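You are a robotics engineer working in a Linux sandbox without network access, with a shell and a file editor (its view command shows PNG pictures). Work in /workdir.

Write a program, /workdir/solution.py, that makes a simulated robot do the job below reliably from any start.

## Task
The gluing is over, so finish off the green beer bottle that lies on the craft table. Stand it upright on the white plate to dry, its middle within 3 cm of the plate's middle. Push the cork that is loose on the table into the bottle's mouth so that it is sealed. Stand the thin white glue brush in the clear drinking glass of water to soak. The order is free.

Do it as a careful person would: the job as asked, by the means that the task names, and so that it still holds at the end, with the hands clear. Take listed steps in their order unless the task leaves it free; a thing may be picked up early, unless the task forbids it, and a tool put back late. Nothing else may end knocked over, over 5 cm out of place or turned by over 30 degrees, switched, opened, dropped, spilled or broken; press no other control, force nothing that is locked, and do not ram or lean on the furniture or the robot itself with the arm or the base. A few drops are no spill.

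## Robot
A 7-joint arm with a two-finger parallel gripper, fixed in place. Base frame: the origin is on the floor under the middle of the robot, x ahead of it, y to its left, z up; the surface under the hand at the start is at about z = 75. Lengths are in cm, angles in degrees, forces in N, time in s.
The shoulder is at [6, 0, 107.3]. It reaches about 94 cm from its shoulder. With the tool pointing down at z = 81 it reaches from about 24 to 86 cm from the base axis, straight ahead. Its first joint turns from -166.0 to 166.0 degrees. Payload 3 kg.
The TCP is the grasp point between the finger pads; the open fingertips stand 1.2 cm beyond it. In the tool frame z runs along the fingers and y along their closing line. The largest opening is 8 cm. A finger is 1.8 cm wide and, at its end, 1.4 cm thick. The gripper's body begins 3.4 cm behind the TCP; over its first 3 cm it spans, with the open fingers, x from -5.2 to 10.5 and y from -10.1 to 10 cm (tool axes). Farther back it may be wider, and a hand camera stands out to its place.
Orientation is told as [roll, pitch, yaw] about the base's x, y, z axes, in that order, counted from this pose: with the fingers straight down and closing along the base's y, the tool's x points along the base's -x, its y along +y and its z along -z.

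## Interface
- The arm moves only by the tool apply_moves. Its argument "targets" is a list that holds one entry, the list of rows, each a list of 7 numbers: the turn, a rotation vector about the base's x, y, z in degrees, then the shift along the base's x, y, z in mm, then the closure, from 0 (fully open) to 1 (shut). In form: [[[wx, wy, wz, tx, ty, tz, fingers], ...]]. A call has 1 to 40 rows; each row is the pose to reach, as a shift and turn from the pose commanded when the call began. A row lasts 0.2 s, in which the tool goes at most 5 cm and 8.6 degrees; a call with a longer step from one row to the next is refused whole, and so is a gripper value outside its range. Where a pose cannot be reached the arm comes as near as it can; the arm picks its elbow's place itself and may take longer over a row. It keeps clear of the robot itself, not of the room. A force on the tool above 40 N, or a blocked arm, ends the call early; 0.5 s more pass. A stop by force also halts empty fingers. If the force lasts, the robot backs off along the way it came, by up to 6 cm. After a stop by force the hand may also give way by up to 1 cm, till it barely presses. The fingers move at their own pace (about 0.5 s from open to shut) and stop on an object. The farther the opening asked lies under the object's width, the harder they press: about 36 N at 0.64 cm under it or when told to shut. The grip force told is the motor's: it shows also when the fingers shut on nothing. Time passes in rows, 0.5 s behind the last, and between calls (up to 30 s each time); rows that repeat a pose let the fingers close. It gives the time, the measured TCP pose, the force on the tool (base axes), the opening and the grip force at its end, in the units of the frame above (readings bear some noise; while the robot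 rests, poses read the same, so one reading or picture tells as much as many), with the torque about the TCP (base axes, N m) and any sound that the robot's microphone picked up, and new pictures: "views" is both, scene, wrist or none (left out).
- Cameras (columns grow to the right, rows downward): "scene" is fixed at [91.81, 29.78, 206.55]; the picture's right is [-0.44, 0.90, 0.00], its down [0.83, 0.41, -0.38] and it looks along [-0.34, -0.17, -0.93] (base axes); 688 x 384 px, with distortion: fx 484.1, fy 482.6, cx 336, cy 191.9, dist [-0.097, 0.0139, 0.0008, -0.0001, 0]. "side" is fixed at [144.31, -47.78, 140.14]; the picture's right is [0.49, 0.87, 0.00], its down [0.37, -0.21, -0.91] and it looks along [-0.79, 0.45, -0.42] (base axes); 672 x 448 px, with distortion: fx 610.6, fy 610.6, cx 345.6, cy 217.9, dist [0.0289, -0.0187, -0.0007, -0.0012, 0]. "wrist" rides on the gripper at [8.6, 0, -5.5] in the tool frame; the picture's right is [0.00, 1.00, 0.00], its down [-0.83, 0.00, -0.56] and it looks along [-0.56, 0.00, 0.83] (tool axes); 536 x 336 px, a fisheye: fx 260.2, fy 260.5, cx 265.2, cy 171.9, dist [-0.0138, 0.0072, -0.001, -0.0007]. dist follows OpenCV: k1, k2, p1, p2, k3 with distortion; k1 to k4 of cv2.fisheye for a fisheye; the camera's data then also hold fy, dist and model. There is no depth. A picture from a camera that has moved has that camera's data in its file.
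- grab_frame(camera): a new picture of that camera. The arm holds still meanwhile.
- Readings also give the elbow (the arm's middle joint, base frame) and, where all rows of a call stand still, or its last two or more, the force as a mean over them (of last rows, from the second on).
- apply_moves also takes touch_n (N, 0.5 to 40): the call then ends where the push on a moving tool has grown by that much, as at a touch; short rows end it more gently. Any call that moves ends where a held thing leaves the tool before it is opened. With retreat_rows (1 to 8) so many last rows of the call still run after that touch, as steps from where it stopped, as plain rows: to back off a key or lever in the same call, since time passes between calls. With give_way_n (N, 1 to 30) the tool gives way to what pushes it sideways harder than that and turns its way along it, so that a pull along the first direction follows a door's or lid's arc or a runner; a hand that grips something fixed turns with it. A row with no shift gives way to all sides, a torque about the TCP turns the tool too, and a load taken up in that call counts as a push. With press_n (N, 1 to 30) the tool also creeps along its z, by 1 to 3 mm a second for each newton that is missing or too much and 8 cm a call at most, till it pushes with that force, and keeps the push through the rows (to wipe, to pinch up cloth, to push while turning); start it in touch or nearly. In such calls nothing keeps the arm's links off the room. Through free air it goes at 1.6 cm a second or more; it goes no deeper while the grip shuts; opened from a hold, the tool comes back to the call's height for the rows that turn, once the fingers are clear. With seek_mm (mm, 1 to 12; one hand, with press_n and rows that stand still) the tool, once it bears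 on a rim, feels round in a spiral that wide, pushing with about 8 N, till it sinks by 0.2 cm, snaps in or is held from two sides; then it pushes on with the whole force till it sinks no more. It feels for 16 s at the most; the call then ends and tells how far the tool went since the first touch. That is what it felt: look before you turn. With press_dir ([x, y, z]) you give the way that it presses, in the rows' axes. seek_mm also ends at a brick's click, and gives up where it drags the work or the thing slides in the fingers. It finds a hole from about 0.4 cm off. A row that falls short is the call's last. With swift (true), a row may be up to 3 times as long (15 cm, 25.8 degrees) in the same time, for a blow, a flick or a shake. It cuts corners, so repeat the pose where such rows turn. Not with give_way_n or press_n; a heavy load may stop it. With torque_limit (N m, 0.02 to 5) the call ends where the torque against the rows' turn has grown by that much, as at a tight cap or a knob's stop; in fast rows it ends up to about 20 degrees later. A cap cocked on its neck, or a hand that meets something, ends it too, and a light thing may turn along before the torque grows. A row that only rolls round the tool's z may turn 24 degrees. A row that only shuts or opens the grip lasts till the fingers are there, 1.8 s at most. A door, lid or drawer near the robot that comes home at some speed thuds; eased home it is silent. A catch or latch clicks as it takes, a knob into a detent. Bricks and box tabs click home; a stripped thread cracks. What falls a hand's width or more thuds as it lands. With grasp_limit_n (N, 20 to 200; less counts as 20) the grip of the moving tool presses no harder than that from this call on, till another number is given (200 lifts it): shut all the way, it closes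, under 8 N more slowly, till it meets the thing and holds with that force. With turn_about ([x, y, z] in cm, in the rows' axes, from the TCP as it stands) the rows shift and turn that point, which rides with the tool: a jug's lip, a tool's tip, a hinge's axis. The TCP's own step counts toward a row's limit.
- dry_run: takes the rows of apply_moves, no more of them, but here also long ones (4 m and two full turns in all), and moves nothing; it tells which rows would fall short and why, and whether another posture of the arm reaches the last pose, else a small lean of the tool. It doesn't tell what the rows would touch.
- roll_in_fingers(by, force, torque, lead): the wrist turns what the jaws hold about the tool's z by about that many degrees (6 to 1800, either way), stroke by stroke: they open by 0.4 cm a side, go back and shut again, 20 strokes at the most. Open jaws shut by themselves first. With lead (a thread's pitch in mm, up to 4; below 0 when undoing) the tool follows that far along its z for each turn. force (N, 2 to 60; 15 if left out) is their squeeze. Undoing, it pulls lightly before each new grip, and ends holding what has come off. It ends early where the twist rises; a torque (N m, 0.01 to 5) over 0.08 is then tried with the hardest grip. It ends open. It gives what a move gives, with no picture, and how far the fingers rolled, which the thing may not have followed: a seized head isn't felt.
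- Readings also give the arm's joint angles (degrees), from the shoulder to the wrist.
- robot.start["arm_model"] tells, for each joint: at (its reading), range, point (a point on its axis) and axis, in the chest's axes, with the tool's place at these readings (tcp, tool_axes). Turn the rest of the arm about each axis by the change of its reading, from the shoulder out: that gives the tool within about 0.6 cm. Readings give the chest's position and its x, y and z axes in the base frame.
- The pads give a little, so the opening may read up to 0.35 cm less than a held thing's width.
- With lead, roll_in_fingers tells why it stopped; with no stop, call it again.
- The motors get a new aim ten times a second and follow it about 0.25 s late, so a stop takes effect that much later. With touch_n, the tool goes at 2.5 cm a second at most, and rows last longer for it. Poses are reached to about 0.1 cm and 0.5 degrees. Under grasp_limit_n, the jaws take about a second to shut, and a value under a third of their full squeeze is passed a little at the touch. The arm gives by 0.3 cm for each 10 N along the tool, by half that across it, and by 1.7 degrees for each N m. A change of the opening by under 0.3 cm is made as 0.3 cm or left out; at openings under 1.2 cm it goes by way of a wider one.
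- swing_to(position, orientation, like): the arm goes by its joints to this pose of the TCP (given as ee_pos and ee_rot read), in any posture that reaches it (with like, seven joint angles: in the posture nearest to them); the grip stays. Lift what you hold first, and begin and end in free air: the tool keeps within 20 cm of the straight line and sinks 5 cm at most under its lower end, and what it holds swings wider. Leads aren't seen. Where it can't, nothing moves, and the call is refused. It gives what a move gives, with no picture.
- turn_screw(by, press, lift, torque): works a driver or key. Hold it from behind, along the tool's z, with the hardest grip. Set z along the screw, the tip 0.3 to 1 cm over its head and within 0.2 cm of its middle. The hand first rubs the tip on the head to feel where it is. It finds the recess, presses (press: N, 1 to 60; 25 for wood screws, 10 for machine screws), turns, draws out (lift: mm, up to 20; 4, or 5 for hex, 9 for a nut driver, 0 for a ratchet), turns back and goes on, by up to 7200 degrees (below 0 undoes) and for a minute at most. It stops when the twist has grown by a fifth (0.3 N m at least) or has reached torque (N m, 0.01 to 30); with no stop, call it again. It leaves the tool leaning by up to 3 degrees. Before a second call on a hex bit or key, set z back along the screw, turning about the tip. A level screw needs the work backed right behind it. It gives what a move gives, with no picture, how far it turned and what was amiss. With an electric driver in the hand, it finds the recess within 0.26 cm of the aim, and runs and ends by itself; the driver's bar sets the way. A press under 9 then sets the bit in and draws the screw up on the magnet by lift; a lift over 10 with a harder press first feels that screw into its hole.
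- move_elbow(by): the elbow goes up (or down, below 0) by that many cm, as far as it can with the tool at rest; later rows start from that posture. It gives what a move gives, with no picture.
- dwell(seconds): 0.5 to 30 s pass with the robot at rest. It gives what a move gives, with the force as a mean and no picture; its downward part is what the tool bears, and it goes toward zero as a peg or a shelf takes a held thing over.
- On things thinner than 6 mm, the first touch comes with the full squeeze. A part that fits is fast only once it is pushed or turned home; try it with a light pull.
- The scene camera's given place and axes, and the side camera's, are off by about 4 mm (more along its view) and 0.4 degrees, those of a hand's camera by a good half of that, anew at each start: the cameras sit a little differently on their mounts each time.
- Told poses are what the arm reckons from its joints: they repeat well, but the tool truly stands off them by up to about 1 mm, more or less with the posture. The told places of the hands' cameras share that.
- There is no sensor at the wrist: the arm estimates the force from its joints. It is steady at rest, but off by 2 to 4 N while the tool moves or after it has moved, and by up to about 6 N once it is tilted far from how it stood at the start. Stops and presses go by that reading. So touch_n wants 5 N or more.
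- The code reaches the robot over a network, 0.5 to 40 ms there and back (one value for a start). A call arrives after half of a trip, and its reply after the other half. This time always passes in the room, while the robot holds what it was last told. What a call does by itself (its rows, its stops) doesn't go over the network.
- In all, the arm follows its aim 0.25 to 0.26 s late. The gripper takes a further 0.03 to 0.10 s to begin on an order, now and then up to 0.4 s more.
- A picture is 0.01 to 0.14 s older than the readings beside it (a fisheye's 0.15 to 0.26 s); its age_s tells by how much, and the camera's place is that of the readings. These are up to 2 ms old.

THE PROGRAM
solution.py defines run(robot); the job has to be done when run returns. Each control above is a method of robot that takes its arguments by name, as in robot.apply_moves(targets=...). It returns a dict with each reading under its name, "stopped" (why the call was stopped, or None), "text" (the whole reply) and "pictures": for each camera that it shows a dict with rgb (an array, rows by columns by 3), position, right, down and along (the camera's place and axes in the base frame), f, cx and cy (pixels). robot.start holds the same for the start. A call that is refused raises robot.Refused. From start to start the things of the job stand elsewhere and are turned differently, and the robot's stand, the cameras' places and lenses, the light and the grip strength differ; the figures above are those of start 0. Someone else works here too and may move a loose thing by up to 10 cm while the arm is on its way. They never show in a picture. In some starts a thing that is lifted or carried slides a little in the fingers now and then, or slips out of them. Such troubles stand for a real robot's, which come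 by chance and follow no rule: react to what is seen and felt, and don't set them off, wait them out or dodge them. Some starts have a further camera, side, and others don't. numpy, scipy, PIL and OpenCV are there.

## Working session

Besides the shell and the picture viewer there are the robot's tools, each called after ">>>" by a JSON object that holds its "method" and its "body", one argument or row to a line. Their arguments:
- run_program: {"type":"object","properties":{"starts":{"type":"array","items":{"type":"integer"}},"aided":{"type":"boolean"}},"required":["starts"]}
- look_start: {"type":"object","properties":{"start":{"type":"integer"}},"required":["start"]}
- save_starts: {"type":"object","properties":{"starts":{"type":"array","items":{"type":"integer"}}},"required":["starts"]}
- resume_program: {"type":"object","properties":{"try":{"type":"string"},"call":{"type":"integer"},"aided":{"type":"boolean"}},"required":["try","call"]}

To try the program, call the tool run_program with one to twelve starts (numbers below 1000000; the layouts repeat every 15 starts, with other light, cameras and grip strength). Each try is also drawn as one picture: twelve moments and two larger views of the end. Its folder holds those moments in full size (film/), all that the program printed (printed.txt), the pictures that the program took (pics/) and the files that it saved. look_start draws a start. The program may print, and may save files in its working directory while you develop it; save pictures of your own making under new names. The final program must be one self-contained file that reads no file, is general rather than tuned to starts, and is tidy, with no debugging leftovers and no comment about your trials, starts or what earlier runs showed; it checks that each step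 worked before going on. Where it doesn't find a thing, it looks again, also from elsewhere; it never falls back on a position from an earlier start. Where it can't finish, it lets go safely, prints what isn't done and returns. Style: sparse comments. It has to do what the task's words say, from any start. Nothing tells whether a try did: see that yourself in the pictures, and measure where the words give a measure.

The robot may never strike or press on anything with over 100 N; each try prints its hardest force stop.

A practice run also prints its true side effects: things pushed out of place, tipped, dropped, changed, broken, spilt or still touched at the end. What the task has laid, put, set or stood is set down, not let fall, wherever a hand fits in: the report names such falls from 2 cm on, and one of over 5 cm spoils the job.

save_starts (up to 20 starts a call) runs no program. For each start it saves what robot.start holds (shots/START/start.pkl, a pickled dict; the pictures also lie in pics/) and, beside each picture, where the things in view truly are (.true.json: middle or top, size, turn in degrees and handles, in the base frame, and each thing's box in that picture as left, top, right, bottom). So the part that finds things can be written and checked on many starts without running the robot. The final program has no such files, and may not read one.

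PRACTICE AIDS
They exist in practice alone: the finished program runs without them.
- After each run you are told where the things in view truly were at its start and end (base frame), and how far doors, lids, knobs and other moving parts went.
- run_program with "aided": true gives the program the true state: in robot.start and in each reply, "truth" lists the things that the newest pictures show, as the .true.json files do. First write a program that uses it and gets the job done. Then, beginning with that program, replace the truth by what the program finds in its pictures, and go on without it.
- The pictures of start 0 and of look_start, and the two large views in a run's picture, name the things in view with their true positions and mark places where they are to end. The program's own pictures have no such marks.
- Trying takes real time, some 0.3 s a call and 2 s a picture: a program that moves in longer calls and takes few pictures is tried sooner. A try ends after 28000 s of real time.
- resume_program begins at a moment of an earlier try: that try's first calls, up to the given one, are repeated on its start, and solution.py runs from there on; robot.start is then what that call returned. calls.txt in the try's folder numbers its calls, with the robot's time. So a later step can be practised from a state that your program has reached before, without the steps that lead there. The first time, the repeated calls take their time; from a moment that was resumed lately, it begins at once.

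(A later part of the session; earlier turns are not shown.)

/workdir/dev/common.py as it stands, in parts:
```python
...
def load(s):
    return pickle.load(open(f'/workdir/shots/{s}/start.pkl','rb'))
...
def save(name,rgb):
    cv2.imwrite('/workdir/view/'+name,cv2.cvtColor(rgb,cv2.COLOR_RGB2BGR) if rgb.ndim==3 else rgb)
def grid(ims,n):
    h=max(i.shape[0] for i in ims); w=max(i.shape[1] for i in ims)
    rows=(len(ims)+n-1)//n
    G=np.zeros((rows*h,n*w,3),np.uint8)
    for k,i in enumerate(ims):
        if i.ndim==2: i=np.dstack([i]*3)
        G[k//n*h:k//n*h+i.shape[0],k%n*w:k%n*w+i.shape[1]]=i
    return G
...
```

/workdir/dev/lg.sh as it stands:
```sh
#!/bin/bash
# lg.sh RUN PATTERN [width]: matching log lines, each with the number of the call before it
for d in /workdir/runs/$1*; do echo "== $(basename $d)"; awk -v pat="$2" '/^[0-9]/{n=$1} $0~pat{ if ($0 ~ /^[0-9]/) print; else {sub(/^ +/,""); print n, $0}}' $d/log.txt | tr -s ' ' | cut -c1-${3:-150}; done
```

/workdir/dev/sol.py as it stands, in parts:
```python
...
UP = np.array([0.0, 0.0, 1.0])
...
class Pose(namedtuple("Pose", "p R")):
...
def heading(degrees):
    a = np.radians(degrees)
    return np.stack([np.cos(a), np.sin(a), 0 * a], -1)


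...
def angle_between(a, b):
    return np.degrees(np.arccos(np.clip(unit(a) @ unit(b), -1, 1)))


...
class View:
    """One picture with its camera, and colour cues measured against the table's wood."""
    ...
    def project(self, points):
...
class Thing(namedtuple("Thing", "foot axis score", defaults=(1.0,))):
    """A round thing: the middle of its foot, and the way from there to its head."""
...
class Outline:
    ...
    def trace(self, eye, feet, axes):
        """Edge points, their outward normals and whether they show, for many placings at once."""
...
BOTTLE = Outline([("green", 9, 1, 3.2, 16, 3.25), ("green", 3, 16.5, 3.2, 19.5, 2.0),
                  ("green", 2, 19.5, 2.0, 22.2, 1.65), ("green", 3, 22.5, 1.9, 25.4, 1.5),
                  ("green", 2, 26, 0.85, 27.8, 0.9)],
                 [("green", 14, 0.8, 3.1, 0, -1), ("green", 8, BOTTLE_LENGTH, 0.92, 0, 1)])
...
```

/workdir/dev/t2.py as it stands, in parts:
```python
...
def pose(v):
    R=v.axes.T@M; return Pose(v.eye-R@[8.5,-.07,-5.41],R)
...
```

>>> {"method": "run_program", "body": {
  "starts": [0,1,2,3,4,5,7,8],
  "aided": true
}}

```text
start 0: the program ran to its end; ended at 168 s after 110 calls; force stops 0; side effects: none; picture: runs/007_start0/film.png
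truly, at the start (base frame, cm): beer bottle middle [41.4, 14.0, 78.7], turned -148.0 degrees; plate top [64.6, 24.3, 75.3], turned 90.0 degrees; glue brush middle [49.3, 33.1, 75.4], turned -110.0 degrees; rinsing glass middle [62.7, -9.6, 80.0], turned 19.0 degrees; small spray bottle trigger middle [39.0, -28.0, 93.0], turned to -0.0 degrees (shut 0.0, open 20.0); red sand jar lid middle [35.8, -19.0, 82.6], turned 87.0 degrees; blue sand jar lid middle [35.0, -9.5, 82.6], turned 78.0 degrees; small spray bottle middle [36.0, -28.5, 86.2], turned -170.0 degrees; funnel middle [47.7, -17.6, 79.1], turned -70.0 degrees; red sand jar middle [35.8, -19.0, 78.9], turned 87.0 degrees; blue sand jar middle [35.0, -9.5, 78.9], turned 78.0 degrees; mixing cup middle [61.5, -19.5, 78.0], turned 90.0 degrees; banding wheel plate middle [43.5, -40.5, 80.5], turned to -0.0 degrees (shut 0.0, open 360.0); yellow sand jar middle [67.5, 3.5, 78.9], turned 82.0 degrees
truly, at the end (base frame, cm): beer bottle middle [64.5, 24.4, 89.3], turned 152.0 degrees; plate top [64.6, 24.3, 75.3], turned 90.0 degrees; glue brush middle [61.7, -7.9, 83.6], turned -59.0 degrees; rinsing glass middle [62.7, -9.6, 80.0], turned 19.0 degrees; bottle cork middle [64.5, 24.4, 102.9], turned 151.0 degrees; plate middle [64.6, 24.3, 76.1], turned 90.0 degrees; yellow sand jar middle [67.5, 3.5, 78.9], turned 82.0 degrees; pink paint tube cap middle [36.5, 37.2, 84.5], turned 37.0 degrees; glue jar middle [37.8, 30.3, 79.7], turned 90.0 degrees; white paint tube cap middle [37.5, 40.8, 84.6], turned 108.0 degrees; paint bottle cap middle [35.0, 38.7, 85.0], turned 60.0 degrees; teaspoon middle [71.0, 40.5, 75.7], turned -176.0 degrees; paint bottle cap middle [33.9, 40.6, 86.2], turned 110.0 degrees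; glue jar lid middle [37.8, 21.9, 75.6], turned 89.0 degrees
truly, parts that move: small spray bottle trigger turns from 0 (shut) to 20 (open) degrees: -0 at the start, -0 to -0 on the way, -0 at the end; banding wheel plate turns from 0 (shut) to 360 (open) degrees: -0 at the start, -0 to -0 on the way, -0 at the end; spares drawer slides from 0 (shut) to 95 (open) mm: 0 at the start, 0 to 0 on the way, 0 at the end; dial turns from 0 (shut) to 355 (open) degrees: 0 at the start, 0 to 0 on the way, 0 at the end; tubes drawer slides from 0 (shut) to 95 (open) mm: 0 at the start, 0 to 0 on the way, 0 at the end; sticks drawer slides from 0 (shut) to 95 (open) mm: 0 at the start, 0 to 0 on the way, 0 at the end; corks drawer slides from 0 (shut) to 95 (open) mm: 0 at the start, 0 to 0 on the way, 0 at the end; paper drawer slides from 0 (shut) to 320 (open) mm: 0 at the start, 0 to 0 on the way, 0 at the end
110 time 168.4 cpu 17

start 1: the program ran to its end; ended at 138 s after 91 calls; force stops 0; side effects: none; picture: runs/007_start1/film.png
truly, at the start (base frame, cm): beer bottle middle [41.4, 14.0, 78.7], turned -148.0 degrees; plate top [64.6, 24.3, 75.3], turned 90.0 degrees; glue brush middle [49.3, 33.2, 75.4], turned -110.0 degrees; rinsing glass middle [61.8, -5.8, 80.0], turned 15.0 degrees; small spray bottle trigger middle [39.0, -28.0, 93.0], turned to -0.0 degrees (shut 0.0, open 20.0); red sand jar lid middle [35.8, -19.0, 82.6], turned 87.0 degrees; small spray bottle middle [36.0, -28.5, 86.2], turned -170.0 degrees; blue sand jar lid middle [35.0, -9.5, 82.6], turned 78.0 degrees; red sand jar middle [35.8, -19.0, 78.9], turned 87.0 degrees; funnel middle [47.7, -17.6, 79.1], turned -70.0 degrees; blue sand jar middle [35.0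, -9.5, 78.9], turned 78.0 degrees; banding wheel plate middle [43.5, -40.5, 80.5], turned to -0.0 degrees (shut 0.0, open 360.0); mixing cup middle [61.5, -19.5, 78.0], turned 90.0 degrees; banding wheel middle [43.5, -40.5, 77.3], turned 90.0 degrees
truly, at the end (base frame, cm): beer bottle middle [63.2, 26.3, 89.3], turned -139.0 degrees; plate top [64.6, 24.3, 75.3], turned 90.0 degrees; rinsing glass middle [61.8, -5.8, 80.0], turned 15.0 degrees; plate middle [64.6, 24.3, 76.1], turned 90.0 degrees; yellow sand jar middle [67.5, 3.5, 78.9], turned 82.0 degrees; bottle cork middle [88.0, 5.0, 76.6], turned 90.0 degrees; yellow sand jar lid middle [75.5, -2.5, 75.5], turned 90.0 degrees; teaspoon middle [71.0, 40.5, 75.7], turned -176.0 degrees; glue jar lid middle [37.8, 21.9, 75.6], turned 89.0 degrees; glue jar middle [37.8, 30.4, 79.7], turned 90.0 degrees; sponge middle [74.5, -22.5, 76.6]; pink paint tube cap middle [36.5, 37.3, 84.5], turned 37.0 degrees; pink paint tube middle [36.2, 37.6, 80.0], turned 37.0 degrees; white paint tube cap middle [37.5, 40.9, 84.6], turned 108.0 degrees; white paint tube middle [37.0, 40.7, 80.1], turned 108.0 degrees; paint bottle cap middle [35.0, 38.7, 85.0], turned 60.0 degrees
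truly, parts that move: small spray bottle trigger turns from 0 (shut) to 20 (open) degrees: -0 at the start, -0 to -0 on the way, -0 at the end; banding wheel plate turns from 0 (shut) to 360 (open) degrees: -0 at the start, -0 to -0 on the way, -0 at the end; spares drawer slides from 0 (shut) to 95 (open) mm: 0 at the start, 0 to 0 on the way, 0 at the end; dial turns from 0 (shut) to 355 (open) degrees: 0 at the start, 0 to 0 on the way, 0 at the end; sticks drawer slides from 0 (shut) to 95 (open) mm: 0 at the start, 0 to 0 on the way, 0 at the end; tubes drawer slides from 0 (shut) to 95 (open) mm: 0 at the start, 0 to 0 on the way, 0 at the end
88 the cork does not keep still
91 time 137.1 cpu 19

start 2: the program ran to its end; ended at 154 s after 103 calls; force stops 0; side effects: none; picture: runs/007_start2/film.png
truly, at the start (base frame, cm): beer bottle middle [41.4, 19.0, 78.7], turned -148.0 degrees; plate top [64.6, 29.3, 75.3], turned 90.0 degrees; glue brush middle [49.3, 38.2, 75.4], turned -110.0 degrees; rinsing glass middle [64.4, -5.4, 80.0], turned 89.0 degrees; pink paint tube cap middle [36.5, 42.3, 84.5], turned 37.0 degrees; paint bottle cap middle [35.0, 43.7, 85.0], turned 60.0 degrees; paint bottle cap middle [33.9, 45.6, 86.2], turned 110.0 degrees; purple paint tube cap middle [31.5, 43.6, 84.5], turned -67.0 degrees; white paint tube cap middle [37.5, 45.9, 84.6], turned 108.0 degrees; glue jar middle [37.8, 35.4, 79.7], turned 90.0 degrees; pink paint tube middle [36.2, 42.6, 80.0], turned 37.0 degrees; glue jar lid middle [37.8, 26.9, 75.7], turned 89.0 degrees; purple paint tube middle [32.1, 43.9, 80.1], turned -67.0 degrees; paint bottle middle [35.0, 43.7, 80.4], turned 60.0 degrees; white paint tube middle [37.0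, 45.7, 80.1], turned 108.0 degrees; paint bottle middle [33.9, 45.6, 81.0], turned 110.0 degrees
truly, at the end (base frame, cm): beer bottle middle [64.7, 30.9, 89.3], turned -178.0 degrees; plate top [64.6, 29.3, 75.3], turned 90.0 degrees; glue brush middle [66.3, -4.8, 83.6], turned -162.0 degrees; rinsing glass middle [64.4, -5.4, 80.0], turned 89.0 degrees; bottle cork middle [64.7, 30.9, 102.9], turned 112.0 degrees; plate middle [64.6, 29.3, 76.1], turned 90.0 degrees; yellow sand jar middle [67.5, 8.5, 78.9], turned 82.0 degrees; pink paint tube cap middle [36.5, 42.3, 84.5], turned 37.0 degrees; white paint tube cap middle [37.5, 45.9, 84.6], turned 108.0 degrees; paint bottle cap middle [35.0, 43.7, 85.0], turned 60.0 degrees; glue jar middle [37.8, 35.4, 79.7], turned 90.0 degrees; teaspoon middle [71.0, 45.5, 75.7], turned -176.0 degrees; paint bottle cap middle [33.9, 45.6, 86.2], turned 110.0 degrees
truly, parts that move: small spray bottle trigger turns from 0 (shut) to 20 (open) degrees: -0 at the start, -0 to -0 on the way, -0 at the end; banding wheel plate turns from 0 (shut) to 360 (open) degrees: -0 at the start, -0 to -0 on the way, -0 at the end; dial turns from 0 (shut) to 355 (open) degrees: 0 at the start, 0 to 0 on the way, 0 at the end; spares drawer slides from 0 (shut) to 95 (open) mm: 0 at the start, 0 to 0 on the way, 0 at the end; kitchen scale tare button slides from 0 (shut) to 2 (open) mm: -0 at the start, -0 to -0 on the way, -0 at the end
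103 time 153.6 cpu 17

start 3: the program ran to its end; ended at 160 s after 103 calls; force stops 0; side effects: none; picture: runs/007_start3/film.png
truly, at the start (base frame, cm): beer bottle middle [41.4, 24.0, 78.7], turned -148.0 degrees; plate top [64.6, 34.3, 75.3], turned 90.0 degrees; glue brush middle [49.3, 43.1, 75.4], turned -110.0 degrees; rinsing glass middle [59.6, 2.1, 80.0], turned -47.0 degrees; small spray bottle trigger middle [39.0, -18.0, 93.0], turned to -0.0 degrees (shut 0.0, open 20.0); small spray bottle middle [36.0, -18.5, 86.2], turned -170.0 degrees; red sand jar lid middle [35.8, -9.0, 82.6], turned 87.0 degrees; blue sand jar lid middle [35.0, 0.5, 82.6], turned 78.0 degrees; funnel middle [47.7, -7.6, 79.1], turned -70.0 degrees; red sand jar middle [35.8, -9.0, 78.9], turned 87.0 degrees; banding wheel plate middle [43.5, -30.5, 80.5], turned to -0.0 degrees (shut 0.0, open 360.0); blue sand jar middle [35.0, 0.5, 78.9], turned 78.0 degrees; mixing cup middle [61.5, -9.5, 78.0], turned 90.0 degrees; banding wheel middle [43.5, -30.5, 77.3], turned 90.0 degrees
truly, at the end (base frame, cm): beer bottle middle [63.3, 36.3, 89.3], turned -139.0 degrees; plate top [64.6, 34.3, 75.3], turned 90.0 degrees; glue brush middle [58.2, 3.5, 83.6], turned -41.0 degrees; rinsing glass middle [59.6, 2.1, 80.0], turned -47.0 degrees; bottle cork middle [63.3, 36.3, 102.9], turned 151.0 degrees; plate middle [64.6, 34.3, 76.1], turned 90.0 degrees; yellow sand jar middle [67.5, 13.5, 78.9], turned 82.0 degrees; pink paint tube cap middle [36.5, 47.2, 84.5], turned 37.0 degrees; white paint tube cap middle [37.5, 50.8, 84.6], turned 108.0 degrees; paint bottle cap middle [35.0, 48.7, 85.0], turned 60.0 degrees; glue jar middle [37.8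, 40.3, 79.7], turned 90.0 degrees; teaspoon middle [71.0, 50.5, 75.7], turned -176.0 degrees; paint bottle cap middle [33.9, 50.6, 86.2], turned 110.0 degrees; pink paint tube middle [36.2, 47.6, 80.0], turned 37.0 degrees; glue jar lid middle [37.8, 31.9, 75.6], turned 90.0 degrees; purple paint tube cap middle [31.5, 48.6, 84.5], turned -67.0 degrees
truly, parts that move: small spray bottle trigger turns from 0 (shut) to 20 (open) degrees: -0 at the start, -0 to -0 on the way, -0 at the end; banding wheel plate turns from 0 (shut) to 360 (open) degrees: -0 at the start, -0 to -0 on the way, -0 at the end; spares drawer slides from 0 (shut) to 95 (open) mm: 0 at the start, 0 to 0 on the way, 0 at the end; sticks drawer slides from 0 (shut) to 95 (open) mm: 0 at the start, 0 to 0 on the way, 0 at the end; tubes drawer slides from 0 (shut) to 95 (open) mm: 0 at the start, 0 to 0 on the way, 0 at the end; dial turns from 0 (shut) to 355 (open) degrees: 0 at the start, 0 to 0 on the way, 0 at the end; kitchen scale tare button slides from 0 (shut) to 2 (open) mm: -0 at the start, -0 to -0 on the way, -0 at the end; corks drawer slides from 0 (shut) to 95 (open) mm: 0 at the start, 0 to 0 on the way, 0 at the end
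103 time 160.4 cpu 18

start 4: the program ran to its end; ended at 150 s after 101 calls; force stops 0; side effects: none; picture: runs/007_start4/film.png
truly, at the start (base frame, cm): beer bottle middle [41.4, 14.0, 78.7], turned -148.0 degrees; plate top [73.6, 22.7, 75.3], turned -76.0 degrees; glue brush middle [56.0, 33.1, 75.4], turned -99.0 degrees; rinsing glass middle [59.3, -6.9, 80.0], turned 26.0 degrees; paint bottle cap middle [33.9, 40.6, 86.2], turned 110.0 degrees; paint bottle cap middle [35.0, 38.7, 85.0], turned 60.0 degrees; pink paint tube cap middle [36.5, 37.3, 84.5], turned 37.0 degrees; white paint tube cap middle [37.5, 40.9, 84.6], turned 108.0 degrees; purple paint tube cap middle [31.5, 38.6, 84.5], turned -67.0 degrees; pink paint tube middle [36.2, 37.6, 80.0], turned 37.0 degrees; white paint tube middle [37.0, 40.7, 80.1], turned 108.0 degrees; purple paint tube middle [32.1, 38.9, 80.1], turned -67.0 degrees; paint bottle middle [33.9, 40.6, 81.0], turned 110.0 degrees; paint bottle middle [35.0, 38.7, 80.4], turned 60.0 degrees; glue jar middle [37.8, 30.4, 79.7], turned 90.0 degrees; flame tin middle [34.5, 39.9, 79.6], turned 90.0 degrees
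truly, at the end (base frame, cm): beer bottle middle [73.0, 24.0, 89.3], turned -159.0 degrees; plate top [73.6, 22.7, 75.3], turned -76.0 degrees; glue brush middle [60.5, -5.3, 83.6], turned -121.0 degrees; rinsing glass middle [59.3, -6.9, 80.0], turned 26.0 degrees; bottle cork middle [73.0, 24.0, 102.9], turned 146.0 degrees; plate middle [73.6, 22.7, 76.1], turned -76.0 degrees; yellow sand jar middle [67.5, 3.5, 78.9], turned 82.0 degrees; teaspoon middle [71.0, 40.5, 75.7], turned -176.0 degrees; yellow sand jar lid middle [75.5, -2.5, 75.5], turned 90.0 degrees
truly, parts that move: small spray bottle trigger turns from 0 (shut) to 20 (open) degrees: -0 at the start, -0 to -0 on the way, -0 at the end; banding wheel plate turns from 0 (shut) to 360 (open) degrees: -0 at the start, -0 to -0 on the way, -0 at the end; spares drawer slides from 0 (shut) to 95 (open) mm: 0 at the start, 0 to 0 on the way, 0 at the end; tubes drawer slides from 0 (shut) to 95 (open) mm: 0 at the start, 0 to 0 on the way, 0 at the end; sticks drawer slides from 0 (shut) to 95 (open) mm: 0 at the start, 0 to 0 on the way, 0 at the end; dial turns from 0 (shut) to 355 (open) degrees: 0 at the start, 0 to 0 on the way, 0 at the end; corks drawer slides from 0 (shut) to 95 (open) mm: 0 at the start, 0 to 0 on the way, 0 at the end
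101 time 150.3 cpu 17

start 5: the program ran to its end; ended at 109 s after 72 calls; force stops 0; side effects: none; picture: runs/007_start5/film.png
truly, at the start (base frame, cm): beer bottle middle [46.4, 19.0, 78.7], turned -148.0 degrees; plate top [77.6, 27.9, 75.3], turned -6.0 degrees; glue brush middle [54.3, 38.1, 75.4], turned -110.0 degrees; rinsing glass middle [51.8, -0.8, 80.0], turned -85.0 degrees; pink paint tube cap middle [41.5, 42.2, 84.5], turned 37.0 degrees; paint bottle cap middle [40.0, 43.7, 85.0], turned 60.0 degrees; glue jar middle [42.8, 35.3, 79.7], turned 90.0 degrees; paint bottle cap middle [38.9, 45.6, 86.2], turned 110.0 degrees; white paint tube cap middle [42.5, 45.8, 84.6], turned 108.0 degrees; purple paint tube cap middle [36.5, 43.6, 84.5], turned -67.0 degrees; glue jar lid middle [42.8, 26.9, 75.7], turned 89.0 degrees; pink paint tube middle [41.2, 42.6, 80.0], turned 37.0 degrees; blue sand jar lid middle [40.0, -4.5, 82.6], turned 78.0 degrees; paint bottle middle [40.0, 43.7, 80.4], turned 60.0 degrees; white paint tube middle [42.0, 45.7, 80.1], turned 108.0 degrees; purple paint tube middle [37.1, 43.9, 80.1], turned -67.0 degrees
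truly, at the end (base frame, cm): beer bottle middle [76.8, 30.8, 89.3], turned -160.0 degrees; plate top [77.6, 27.9, 75.3], turned -6.0 degrees; glue brush middle [50.2, 0.3, 83.6], turned -36.0 degrees; rinsing glass middle [51.8, -0.8, 80.0], turned -85.0 degrees; yellow sand jar middle [72.5, 8.5, 78.9], turned 82.0 degrees; plate middle [77.6, 27.9, 76.1], turned -6.0 degrees
truly, parts that move: small spray bottle trigger turns from 0 (shut) to 20 (open) degrees: -0 at the start, -0 to -0 on the way, -0 at the end; banding wheel plate turns from 0 (shut) to 360 (open) degrees: -0 at the start, -0 to -0 on the way, -0 at the end; spares drawer slides from 0 (shut) to 95 (open) mm: 0 at the start, 0 to 0 on the way, 0 at the end; tubes drawer slides from 0 (shut) to 95 (open) mm: 0 at the start, 0 to 0 on the way, 0 at the end; sticks drawer slides from 0 (shut) to 95 (open) mm: 0 at the start, 0 to 0 on the way, 0 at the end; corks drawer slides from 0 (shut) to 95 (open) mm: 0 at the start, 0 to 0 on the way, 0 at the end; dial turns from 0 (shut) to 355 (open) degrees: 0 at the start, 0 to 0 on the way, 0 at the end; paper drawer slides from 0 (shut) to 320 (open) mm: 0 at the start, 0 to 0 on the way, 0 at the end
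72 CRASH Traceback (most recent call last): | File "solution.py", line 1061, in run | try: _run(spy) | File "solution.py", line 977, in run | job.stand_bottle() | File "solution.py", line 938, in stand_bottle | self.things["bottle"] = search.find("bottle")[0] | IndexError: list index out of range | 
72 time 108.6 cpu 11

start 7: the program ran to its end; ended at 50 s after 37 calls; force stops 0; side effects: none; picture: runs/007_start7/film.png
truly, at the start (base frame, cm): beer bottle middle [41.4, 19.0, 78.7], turned -148.0 degrees; plate top [64.6, 29.3, 75.3], turned 90.0 degrees; glue brush middle [50.7, 44.1, 75.4], turned 173.0 degrees; rinsing glass middle [63.7, -2.7, 80.0], turned 165.0 degrees; paint bottle cap middle [33.9, 45.6, 86.2], turned 110.0 degrees; purple paint tube cap middle [31.5, 43.6, 84.5], turned -67.0 degrees; paint bottle cap middle [35.0, 43.7, 85.0], turned 60.0 degrees; pink paint tube cap middle [36.5, 42.3, 84.5], turned 37.0 degrees; white paint tube cap middle [37.5, 45.9, 84.6], turned 108.0 degrees; purple paint tube middle [32.1, 43.9, 80.1], turned -67.0 degrees; paint bottle middle [33.9, 45.6, 81.0], turned 110.0 degrees; pink paint tube middle [36.2, 42.6, 80.0], turned 37.0 degrees; paint bottle middle [35.0, 43.7, 80.4], turned 60.0 degrees; white paint tube middle [37.0, 45.7, 80.1], turned 108.0 degrees; flame tin middle [34.5, 44.9, 79.6], turned 90.0 degrees; glue jar middle [37.8, 35.4, 79.7], turned 90.0 degrees
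truly, at the end (base frame, cm): beer bottle middle [41.4, 19.0, 78.7], turned -148.0 degrees; plate top [64.6, 29.3, 75.3], turned 90.0 degrees; glue brush middle [50.7, 44.1, 75.4], turned 173.0 degrees; rinsing glass middle [63.7, -2.7, 80.0], turned 165.0 degrees; white paint tube cap middle [37.5, 45.9, 84.6], turned 108.0 degrees; teaspoon middle [71.0, 45.5, 75.7], turned -176.0 degrees; pink paint tube cap middle [36.5, 42.3, 84.5], turned 37.0 degrees; pink paint tube middle [36.2, 42.6, 80.0], turned 37.0 degrees; paint bottle cap middle [35.0, 43.7, 85.0], turned 60.0 degrees; glue jar middle [37.8, 35.4, 79.7], turned 90.0 degrees; plate middle [64.6, 29.3, 76.1], turned 90.0 degrees; paint bottle middle [35.0, 43.7, 80.4], turned 60.0 degrees; paint bottle cap middle [33.9, 45.6, 86.2], turned 110.0 degrees; flame tin middle [34.5, 44.9, 79.6], turned 90.0 degrees; paint bottle middle [33.9, 45.6, 81.0], turned 110.0 degrees; purple paint tube middle [32.1, 43.9, 80.1], turned -67.0 degrees
truly, parts that move: small spray bottle trigger turns from 0 (shut) to 20 (open) degrees: -0 at the start, -0 to -0 on the way, -0 at the end; banding wheel plate turns from 0 (shut) to 360 (open) degrees: -0 at the start, -0 to -0 on the way, -0 at the end; spares drawer slides from 0 (shut) to 95 (open) mm: 0 at the start, 0 to 0 on the way, 0 at the end; sticks drawer slides from 0 (shut) to 95 (open) mm: 0 at the start, 0 to 0 on the way, 0 at the end; tubes drawer slides from 0 (shut) to 95 (open) mm: 0 at the start, 0 to 0 on the way, 0 at the end; corks drawer slides from 0 (shut) to 95 (open) mm: 0 at the start, 0 to 0 on the way, 0 at the end; dial turns from 0 (shut) to 355 (open) degrees: 0 at the start, 0 to 0 on the way, 0 at the end
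34 the brush does not keep still
37 time 49.9 cpu 10

start 8: the program ran to its end; ended at 5 s after 9 calls; force stops 0; side effects: none; picture: runs/007_start8/film.png
truly, at the start (base frame, cm): beer bottle middle [48.6, 61.0, 78.7], turned 32.0 degrees; plate top [19.7, 51.8, 75.3], turned -8.0 degrees; glue brush middle [39.2, 32.6, 75.4], turned -10.0 degrees; rinsing glass middle [26.2, 81.4, 80.0], turned -85.0 degrees; white paint tube cap middle [52.5, 34.2, 84.6], turned -72.0 degrees; paint bottle cap middle [56.1, 34.4, 86.2], turned -70.0 degrees; pink paint tube cap middle [53.5, 37.7, 84.5], turned -143.0 degrees; paint bottle cap middle [55.0, 36.3, 85.0], turned -120.0 degrees; white paint tube middle [53.0, 34.3, 80.1], turned -72.0 degrees; purple paint tube cap middle [58.5, 36.4, 84.5], turned 113.0 degrees; paint bottle middle [56.1, 34.4, 81.0], turned -70.0 degrees; paint bottle middle [55.0, 36.3, 80.4], turned -120.0 degrees; purple paint tube middle [57.9, 36.1, 80.1], turned 113.0 degrees; flame tin middle [55.5, 35.1, 79.6], turned -90.0 degrees; teaspoon middle [19.0, 34.5, 75.7], turned 4.0 degrees; glue jar middle [52.2, 44.6, 79.7], turned -90.0 degrees
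truly, at the end (base frame, cm): beer bottle middle [48.6, 61.0, 78.7], turned 32.0 degrees; plate top [19.7, 51.8, 75.3], turned -8.0 degrees; glue brush middle [39.2, 32.6, 75.4], turned -10.0 degrees; rinsing glass middle [26.2, 81.4, 80.0], turned -85.0 degrees; teaspoon middle [19.0, 34.5, 75.7], turned 4.0 degrees; plate middle [19.7, 51.8, 76.1], turned -8.0 degrees
9 time 5.2 cpu 0
```

```bash
cd /workdir && dev/lg.sh 007 'INHAND|TRUTH|heard|fit |find cork|END|REFUSED' 125 | grep -v "INHAND.*None" | grep -v "TRUTH glue brush.*tilt 61" | sed 's/np.float64//g; s/ cpu.*//'; dev/lg.sh 007_start7 'find brush|plan.*pick' 130; head -12 runs/007_start8/log.txt | cut -c1-140 | grep swing
```

```text
== 007_start0
41 TRUTH glue brush [61.9, -8.0, 84.5] -> [61.7, -7.9, 83.6] yaw -60.0 -59.0 tilt 60
77 find cork_from_afar scores [0.33, 0.21, 0.19] at [88. 5.1 76.6] [0. 0. 1.] err [-0. 0.1 0. ]
83 find cork scores [0.72, 0.6, 0.6] at [87.89 4.93 76.6 ] [0. 0. 1.] err [-0.11 -0.07 0. ]
86 find cork scores [0.56, 0.56, 0.48] at [88.01 4.93 76.6 ] [0. 0. 1.] err [ 0.01 -0.07 0. ]
95 fit NECK score 0.57 moved [-0. -0.08 0.25] turned 0.0 axis [0. 0. 1.] err [ 0.02 -0.11 0.2 ]
101 TRUTH bottle cork [64.5, 24.3, 103.6] -> [64.5, 24.4, 103.0] yaw 149.0 151.0 tilt 0
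105 apply t 160.8 [64.56, 24.34, 105.66] [ 0 0 82] F [-1.4, -1.2, 16.3] op 0.0 heard: snap
110 END ('plate', [64.6, 24.3, 76.1], 0) ('glass', [62.7, -9.6, 80.0], 0) ('bottle', [64.5, 24.4, 89.3], 0) ('brush', [61.7, 
== 007_start1
39 TRUTH glue brush [60.9, -4.1, 84.7] -> [60.9, -4.0, 83.6] yaw -60.0 -61.0 tilt 60
64 TRUTH beer bottle [64.1, 24.6, 89.6] -> [63.2, 26.3, 89.3] yaw -139.0 -139.0 tilt 0
71 find cork_from_afar scores [0.44, 0.28, 0.19] at [87.74 4.9 76.6 ] [0. 0. 1.] err [-0.26 -0.1 0. ]
76 find cork scores [0.72, 0.62, 0.62] at [88. 5. 76.6] [0. 0. 1.] err [0. 0. 0.]
79 find cork scores [0.64, 0.64, 0.64] at [75.1 19.96 75.92] [-0.45 -0.89 0.1 ] err [-12.9 14.96 -0.68]
82 find cork scores [0.6, 0.57, 0.48] at [87.78 5.12 76.6 ] [0. 0. 1.] err [-0.22 0.12 0. ]
85 find cork scores [0.64, 0.64, 0.64] at [75.1 19.93 75.92] [-0.45 -0.89 0.1 ] err [-12.9 14.93 -0.68]
88 find cork scores [0.59, 0.57, 0.48] at [87.64 5.23 76.6 ] [0. 0. 1.] err [-0.36 0.23 0. ]
91 END ('plate', [64.6, 24.3, 76.1], 0) ('glass', [61.8, -5.8, 80.0], 0) ('bottle', [63.2, 26.3, 89.3], 0) ('brush', [60.9, -
== 007_start2
33 INHAND glue brush [2.98 0.02 2.76] -> [3.29 0.05 3. ] tilt 42
64 TRUTH beer bottle [64.4, 29.3, 89.6] -> [64.7, 30.8, 89.3] yaw -178.0 -178.0 tilt 0
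71 find cork_from_afar scores [0.4, 0.34, 0.32] at [88.03 10.15 76.6 ] [0. 0. 1.] err [0.03 0.15 0. ]
76 find cork scores [0.73, 0.63, 0.63] at [88.1 9.97 76.6 ] [0. 0. 1.] err [ 0.1 -0.03 0. ]
79 find cork scores [0.65, 0.63, 0.62] at [88.1 10.11 76.6 ] [0. 0. 1.] err [0.1 0.11 0. ]
88 fit NECK score 0.57 moved [-0.05 0.11 0.06] turned 0.0 axis [0. 0. 1.] err [0.11 0.02 0.01]
94 TRUTH bottle cork [64.6, 30.8, 103.6] -> [64.6, 30.9, 103.0] yaw 114.0 112.0 tilt 0
98 apply t 145.8 [64.79, 30.91, 105.68] [ 0 0 88] F [-1.7, -1.6, 19.3] op 0.0 heard: snap
103 END ('plate', [64.6, 29.3, 76.1], 0) ('glass', [64.4, -5.4, 80.0], 0) ('bottle', [64.7, 30.9, 89.3], 0) ('brush', [66.3, 
== 007_start3
40 TRUTH glue brush [58.2, 3.4, 84.6] -> [58.2, 3.5, 83.6] yaw -40.0 -41.0 tilt 60
65 TRUTH beer bottle [64.2, 34.6, 89.6] -> [63.3, 36.2, 89.3] yaw -139.0 -139.0 tilt 0
72 find cork_from_afar scores [0.43, 0.37, 0.26] at [88.18 15.07 76.6 ] [0. 0. 1.] err [0.18 0.07 0. ]
76 find cork scores [0.7, 0.5, 0.49] at [88.11 15.1 76.6 ] [0. 0. 1.] err [0.11 0.1 0. ]
79 find cork scores [0.58, 0.58, 0.48] at [88.13 15.06 76.6 ] [0. 0. 1.] err [0.13 0.06 0. ]
84 INHAND bottle cork [ 0.46 -0. 1.32] -> [0.37 0.01 1.04] tilt 3
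88 fit NECK score 0.52 moved [-0.08 -0. 0.2 ] turned 0.0 axis [0. 0. 1.] err [0.11 0.03 0.15]
94 TRUTH bottle cork [63.3, 36.2, 103.9] -> [63.2, 36.2, 103.0] yaw 152.0 152.0 tilt 0
98 apply t 152.7 [63.44, 36.24, 105.7] [ 0 0 92] F [-0.6, -1.5, 14.9] op 0.0 heard: snap
103 END ('plate', [64.6, 34.3, 76.1], 0) ('glass', [59.6, 2.1, 80.0], 0) ('bottle', [63.3, 36.3, 89.3], 0) ('brush', [58.2, 3
== 007_start4
39 TRUTH glue brush [60.3, -5.5, 84.4] -> [60.5, -5.3, 83.6] yaw -121.0 -121.0 tilt 60
63 TRUTH beer bottle [73.3, 22.9, 89.5] -> [73.0, 24.0, 89.3] yaw -158.0 -159.0 tilt 0
70 find cork_from_afar scores [0.33, 0.29, 0.28] at [88.27 5.07 76.6 ] [0. 0. 1.] err [0.27 0.07 0. ]
74 find cork scores [0.69, 0.52, 0.52] at [88.04 4.98 76.6 ] [0. 0. 1.] err [ 0.04 -0.02 0. ]
77 find cork scores [0.54, 0.48, 0.47] at [88.12 5.02 76.6 ] [0. 0. 1.] err [0.12 0.02 0. ]
86 fit NECK score 0.51 moved [-0.07 0.12 0.04] turned 0.0 axis [0. 0. 1.] err [ 0.06 0.1 -0.01]
92 TRUTH bottle cork [73.0, 24.0, 103.4] -> [73.0, 24.0, 103.0] yaw 147.0 146.0 tilt 0
96 apply t 143.5 [73.1, 24.17, 105.71] [ 0 0 50] F [0.4, -1.1, 21.3] op 0.0 heard: snap
101 END ('plate', [73.6, 22.7, 76.1], 0) ('glass', [59.3, -6.9, 80.0], 0) ('bottle', [73.0, 24.0, 89.3], 0) ('brush', [60.5, 
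== 007_start5
57 INHAND beer bottle [-0.46 0.01 0.68] -> [-0.48 -0.02 0.95] tilt 78
65 TRUTH beer bottle [77.5, 27.8, 89.7] -> [76.8, 30.9, 89.3] yaw -160.0 -160.0 tilt 0
72 END ('plate', [77.6, 27.9, 76.1], 0) ('glass', [51.8, -0.8, 80.0], 0) ('bottle', [76.8, 30.8, 89.3], 0) ('brush', [50.2, 0
== 007_start7
37 END ('plate', [64.6, 29.3, 76.1], 0) ('glass', [63.7, -2.7, 80.0], 0) ('bottle', [41.4, 19.0, 78.7], 90) ('brush', [50.7, 
== 007_start8
9 swing_to REFUSED it found no way there; nothing moved
9 END ('plate', [19.7, 51.8, 76.1], 0) ('glass', [26.2, 81.4, 80.0], 0) ('bottle', [48.6, 61.0, 78.7], 90) ('brush', [39.2, 3
== 007_start7
20 find brush scores [0.59, 0.59, 0.59] at [50.38 43.97 75.4 ] [ 0.99 -0.13 0. ] err [-0.32 -0.13 0. ] cpu 1.0
25 plan soak_brush/pick way [(12, 0.45)] gap/strain 8.1#19/0.0 2.5#0/0.0 cpu 0.3
27 find brush scores [0.63, 0.62, 0.53] at [46.04 44.65 75.4 ] [ 0.99 -0.12 0. ] err [-4.66 0.55 0. ] cpu 0.2
27 plan soak_brush/pick way [(0, 0.0)] gap/strain 7.5#19/0.0 2.9#18/0.0 cpu 0.3
29 find brush scores [0.67, 0.67, 0.61] at [52.99 43.83 75.4 ] [-0.99 0.13 0. ] err [ 2.29 -0.27 0. ] cpu 0.2
29 plan soak_brush/pick way [(24, 0.9)] gap/strain 6.4#18/0.0 1.6#24/0.0 cpu 0.5
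32 find brush scores [0.62, 0.55, 0.55] at [50. 44.15 75.4 ] [ 0.99 -0.13 0. ] err [-0.7 0.05 0. ] cpu 0.2
32 plan soak_brush/pick way [(3, 0.3)] gap/strain 8.4#-4/0.0 2.5#0/0.0 cpu 0.3
34 find brush scores [0.63, 0.63, 0.62] at [46.6 44.58 75.4 ] [ 0.99 -0.12 0. ] err [-4.1 0.48 0. ] cpu 0.2
2 swing t 2.0 [33.98, 25.72, 111.01] [ 0  8 43] F [-3.5, 1.1, -1.1] op 8.0 q [ 42 -26   1 138   0  76   0] dq 1 
5 swing t 3.7 [21.2, 34.84, 110.96] [ 0  8 66] F [-1.7, 0.9, 0.7] op 8.0 q [ 64 -26   2 138   1  76  -1] dq 2 
7 swing t 5.2 [5.84, 37.93, 110.96] [ 0  8 90] F [-1.3, 0.8, -0.7] op 8.0 q [ 88 -26   2 138   1  76  -1] dq 2 
9 swing_to REFUSED it found no way there; nothing moved
PRINT CRASH reply = self.robot.swing_to(position=tcp[0].tolist(), orientation=angles.tolist(), | like=np.degrees(q).tolist()) | File "soluti
```

```bash
cd /workdir/dev && cat >> common.py <<'EOF'
def shots(run):
    import sol,glob
    out=pickle.load(open(glob.glob(f'/workdir/runs/{run}/shots.pkl')[0],'rb')); V=[]
    for s in out:
        v=sol.View.__new__(sol.View); v.__dict__.update(s['view'])
        v.rgb=cv2.imdecode(v.rgb,1); v.clear=cv2.imdecode(v.clear,0).astype(np.float32)
        v.n,v.where,v.pose,v.T,v.q,v.opening=s['n'],s['where'],sol.Pose(s['p'],s['R']),s['truth'],s['q'],s['opening']; V.append(v)
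    return V
def runs(pat):
    import glob,re
    return sorted((d.split('/')[-2] for p in pat.split(',') for d in glob.glob(f'/workdir/runs/{p}*/shots.pkl')),key=lambda n:[int(x) for x in re.findall(r'\d+',n)])
def draw(v,outline,thing,im=None,col=(255,0,255)):
    im=v.rgb.copy() if im is None else im
    p,n,sh=outline.trace(v.eye,thing.foot[None],thing.axis[None])
    for x,y in v.project(p[0][sh[0]]): cv2.circle(im,(int(round(x)),int(round(y))),1,col,-1)
    return im
def label(im,t):
    im=np.ascontiguousarray(im); cv2.putText(im,str(t),(3,14),0,.5,(0,255,255),1); return im
EOF
cat > t4.py <<'EOF'
from common import *
from sol import *
ims=[load(8)['pictures']['side']['rgb'][:336,:536]]
V=shots('007_start7'); ims+=[label(v.rgb,v.n) for v in V if v.n in(27,29)]
V=shots('007_start5'); ims+=[label(cv2.resize(v.rgb,(536,336)),v.n) for v in V if v.n>=48 and 'pick' not in v.where]
save('m.png',grid(ims,3))
for r in runs('007'):
    print(r,[(v.n,v.T['beer bottle']['tilt'],round(angle_between(v.pose.R[:,0],UP))) for v in shots(r) if v.where=='stand_bottle' and v.fisheye])
EOF
python3 t4.py; cd ..; dev/lg.sh 007 'plan stand_bottle(/pick)? way' | grep -v == | sed 's/ cpu.*//'
```

```text
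007_start0 [(57, 89, 90), (64, 1, 0)]
007_start1 [(54, 83, 94), (59, 7, 5)]
007_start2 [(55, 83, 95), (59, 6, 5)]
007_start3 [(55, 90, 95), (60, 7, 5)]
007_start4 [(53, 86, 95), (58, 4, 6)]
007_start5 [(55, 78, 95), (60, 12, 5)]
007_start7 []
007_start8 []
48 plan stand_bottle/pick way [(1, 0.5)] gap/strain 4.2#0/0.0 0.9#24/0.0
57 plan stand_bottle way [(23, 0)] gap/strain 10.8#17/0.0 6.2#22/0.0 5.0#7/0.0
46 plan stand_bottle/pick way [(0, 0.0)] gap/strain 2.4#19/0.1 1.4#19/0.0
54 plan stand_bottle way [(30, 0)] gap/strain 9.3#24/0.0 5.1#16/0.0 4.8#8/0.0
47 plan stand_bottle/pick way [(0, 0.0)] gap/strain 2.8#19/0.0 1.6#19/0.0
55 plan stand_bottle way [(26, 0)] gap/strain 8.2#17/0.0 4.5#16/0.0 3.8#17/0.0
47 plan stand_bottle/pick way [(0, 0.0)] gap/strain 3.4#19/0.0 1.4#19/0.0
55 plan stand_bottle way [(30, 0)] gap/strain 10.5#15/0.0 4.8#21/0.0 3.1#8/0.0
46 plan stand_bottle/pick way [(0, 0.0)] gap/strain 2.4#19/0.1 1.7#19/0.0
53 plan stand_bottle way [(28, 0)] gap/strain 8.8#24/0.0 4.6#24/0.0 5.3#21/0.0
47 plan stand_bottle/pick way [(0, 0.0)] gap/strain 4.2#19/0.0 0.6#19/0.0
55 plan stand_bottle way [(28, 0)] gap/strain 10.4#21/0.0 4.3#21/0.0 3.1#8/0.0
```

View /workdir/view/m.png

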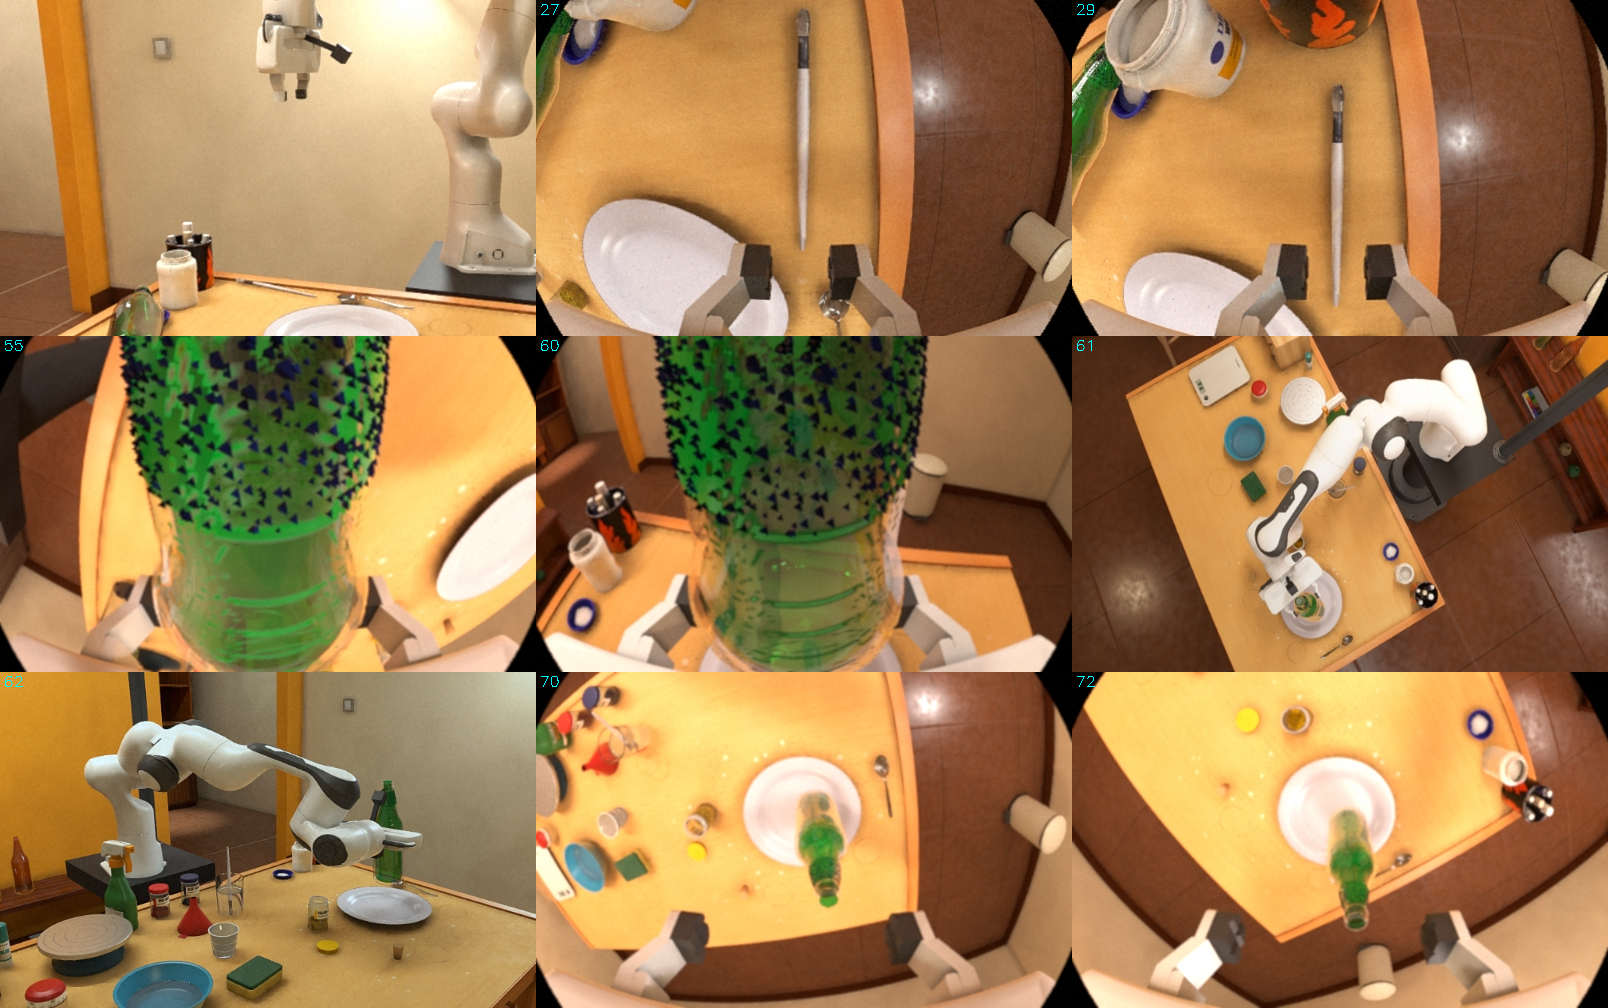

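```bash
cd /workdir/dev && cat > t4.py <<'EOF'
from common import *
from sol import *
ims=[]
for s,c in[(0,'scene'),(5,'scene'),(5,'side'),(8,'side'),(9,'scene'),(13,'side')]:
    v=View(load(s)['pictures'][c]); im=v.rgb.copy()
    for z in range(74,160,10):
        cv2.polylines(im,[v.project(np.array([-12,14,z])+3*heading(np.arange(0,360,30.))).astype(np.int32)],True,(0,255,255))
    ims.append(cv2.resize(im,(536,336)))
for r in('007_start5','007_start1','007_start0'):
    v=[v for v in shots(r) if v.where=='stand_bottle/inspect'][0]
    b=Thing(np.array(v.T['beer bottle']['centre'])-13.9*UP,UP)
    g=np.dstack([(v.green*255).astype(np.uint8)]*3).copy()
    ims.append(np.hstack([cv2.resize(x[90:314,180:358],(268,336)) for x in(draw(v,BOTTLE,b),draw(v,BOTTLE,b,g))]))
save('m.png',grid(ims,3))
EOF
python3 t4.py; sed -n 56,57p ../runs/007_start0/calls.txt | cut -c1-300
```

```text
56 85.5 s apply_moves
57 85.5 s grab_frame
```

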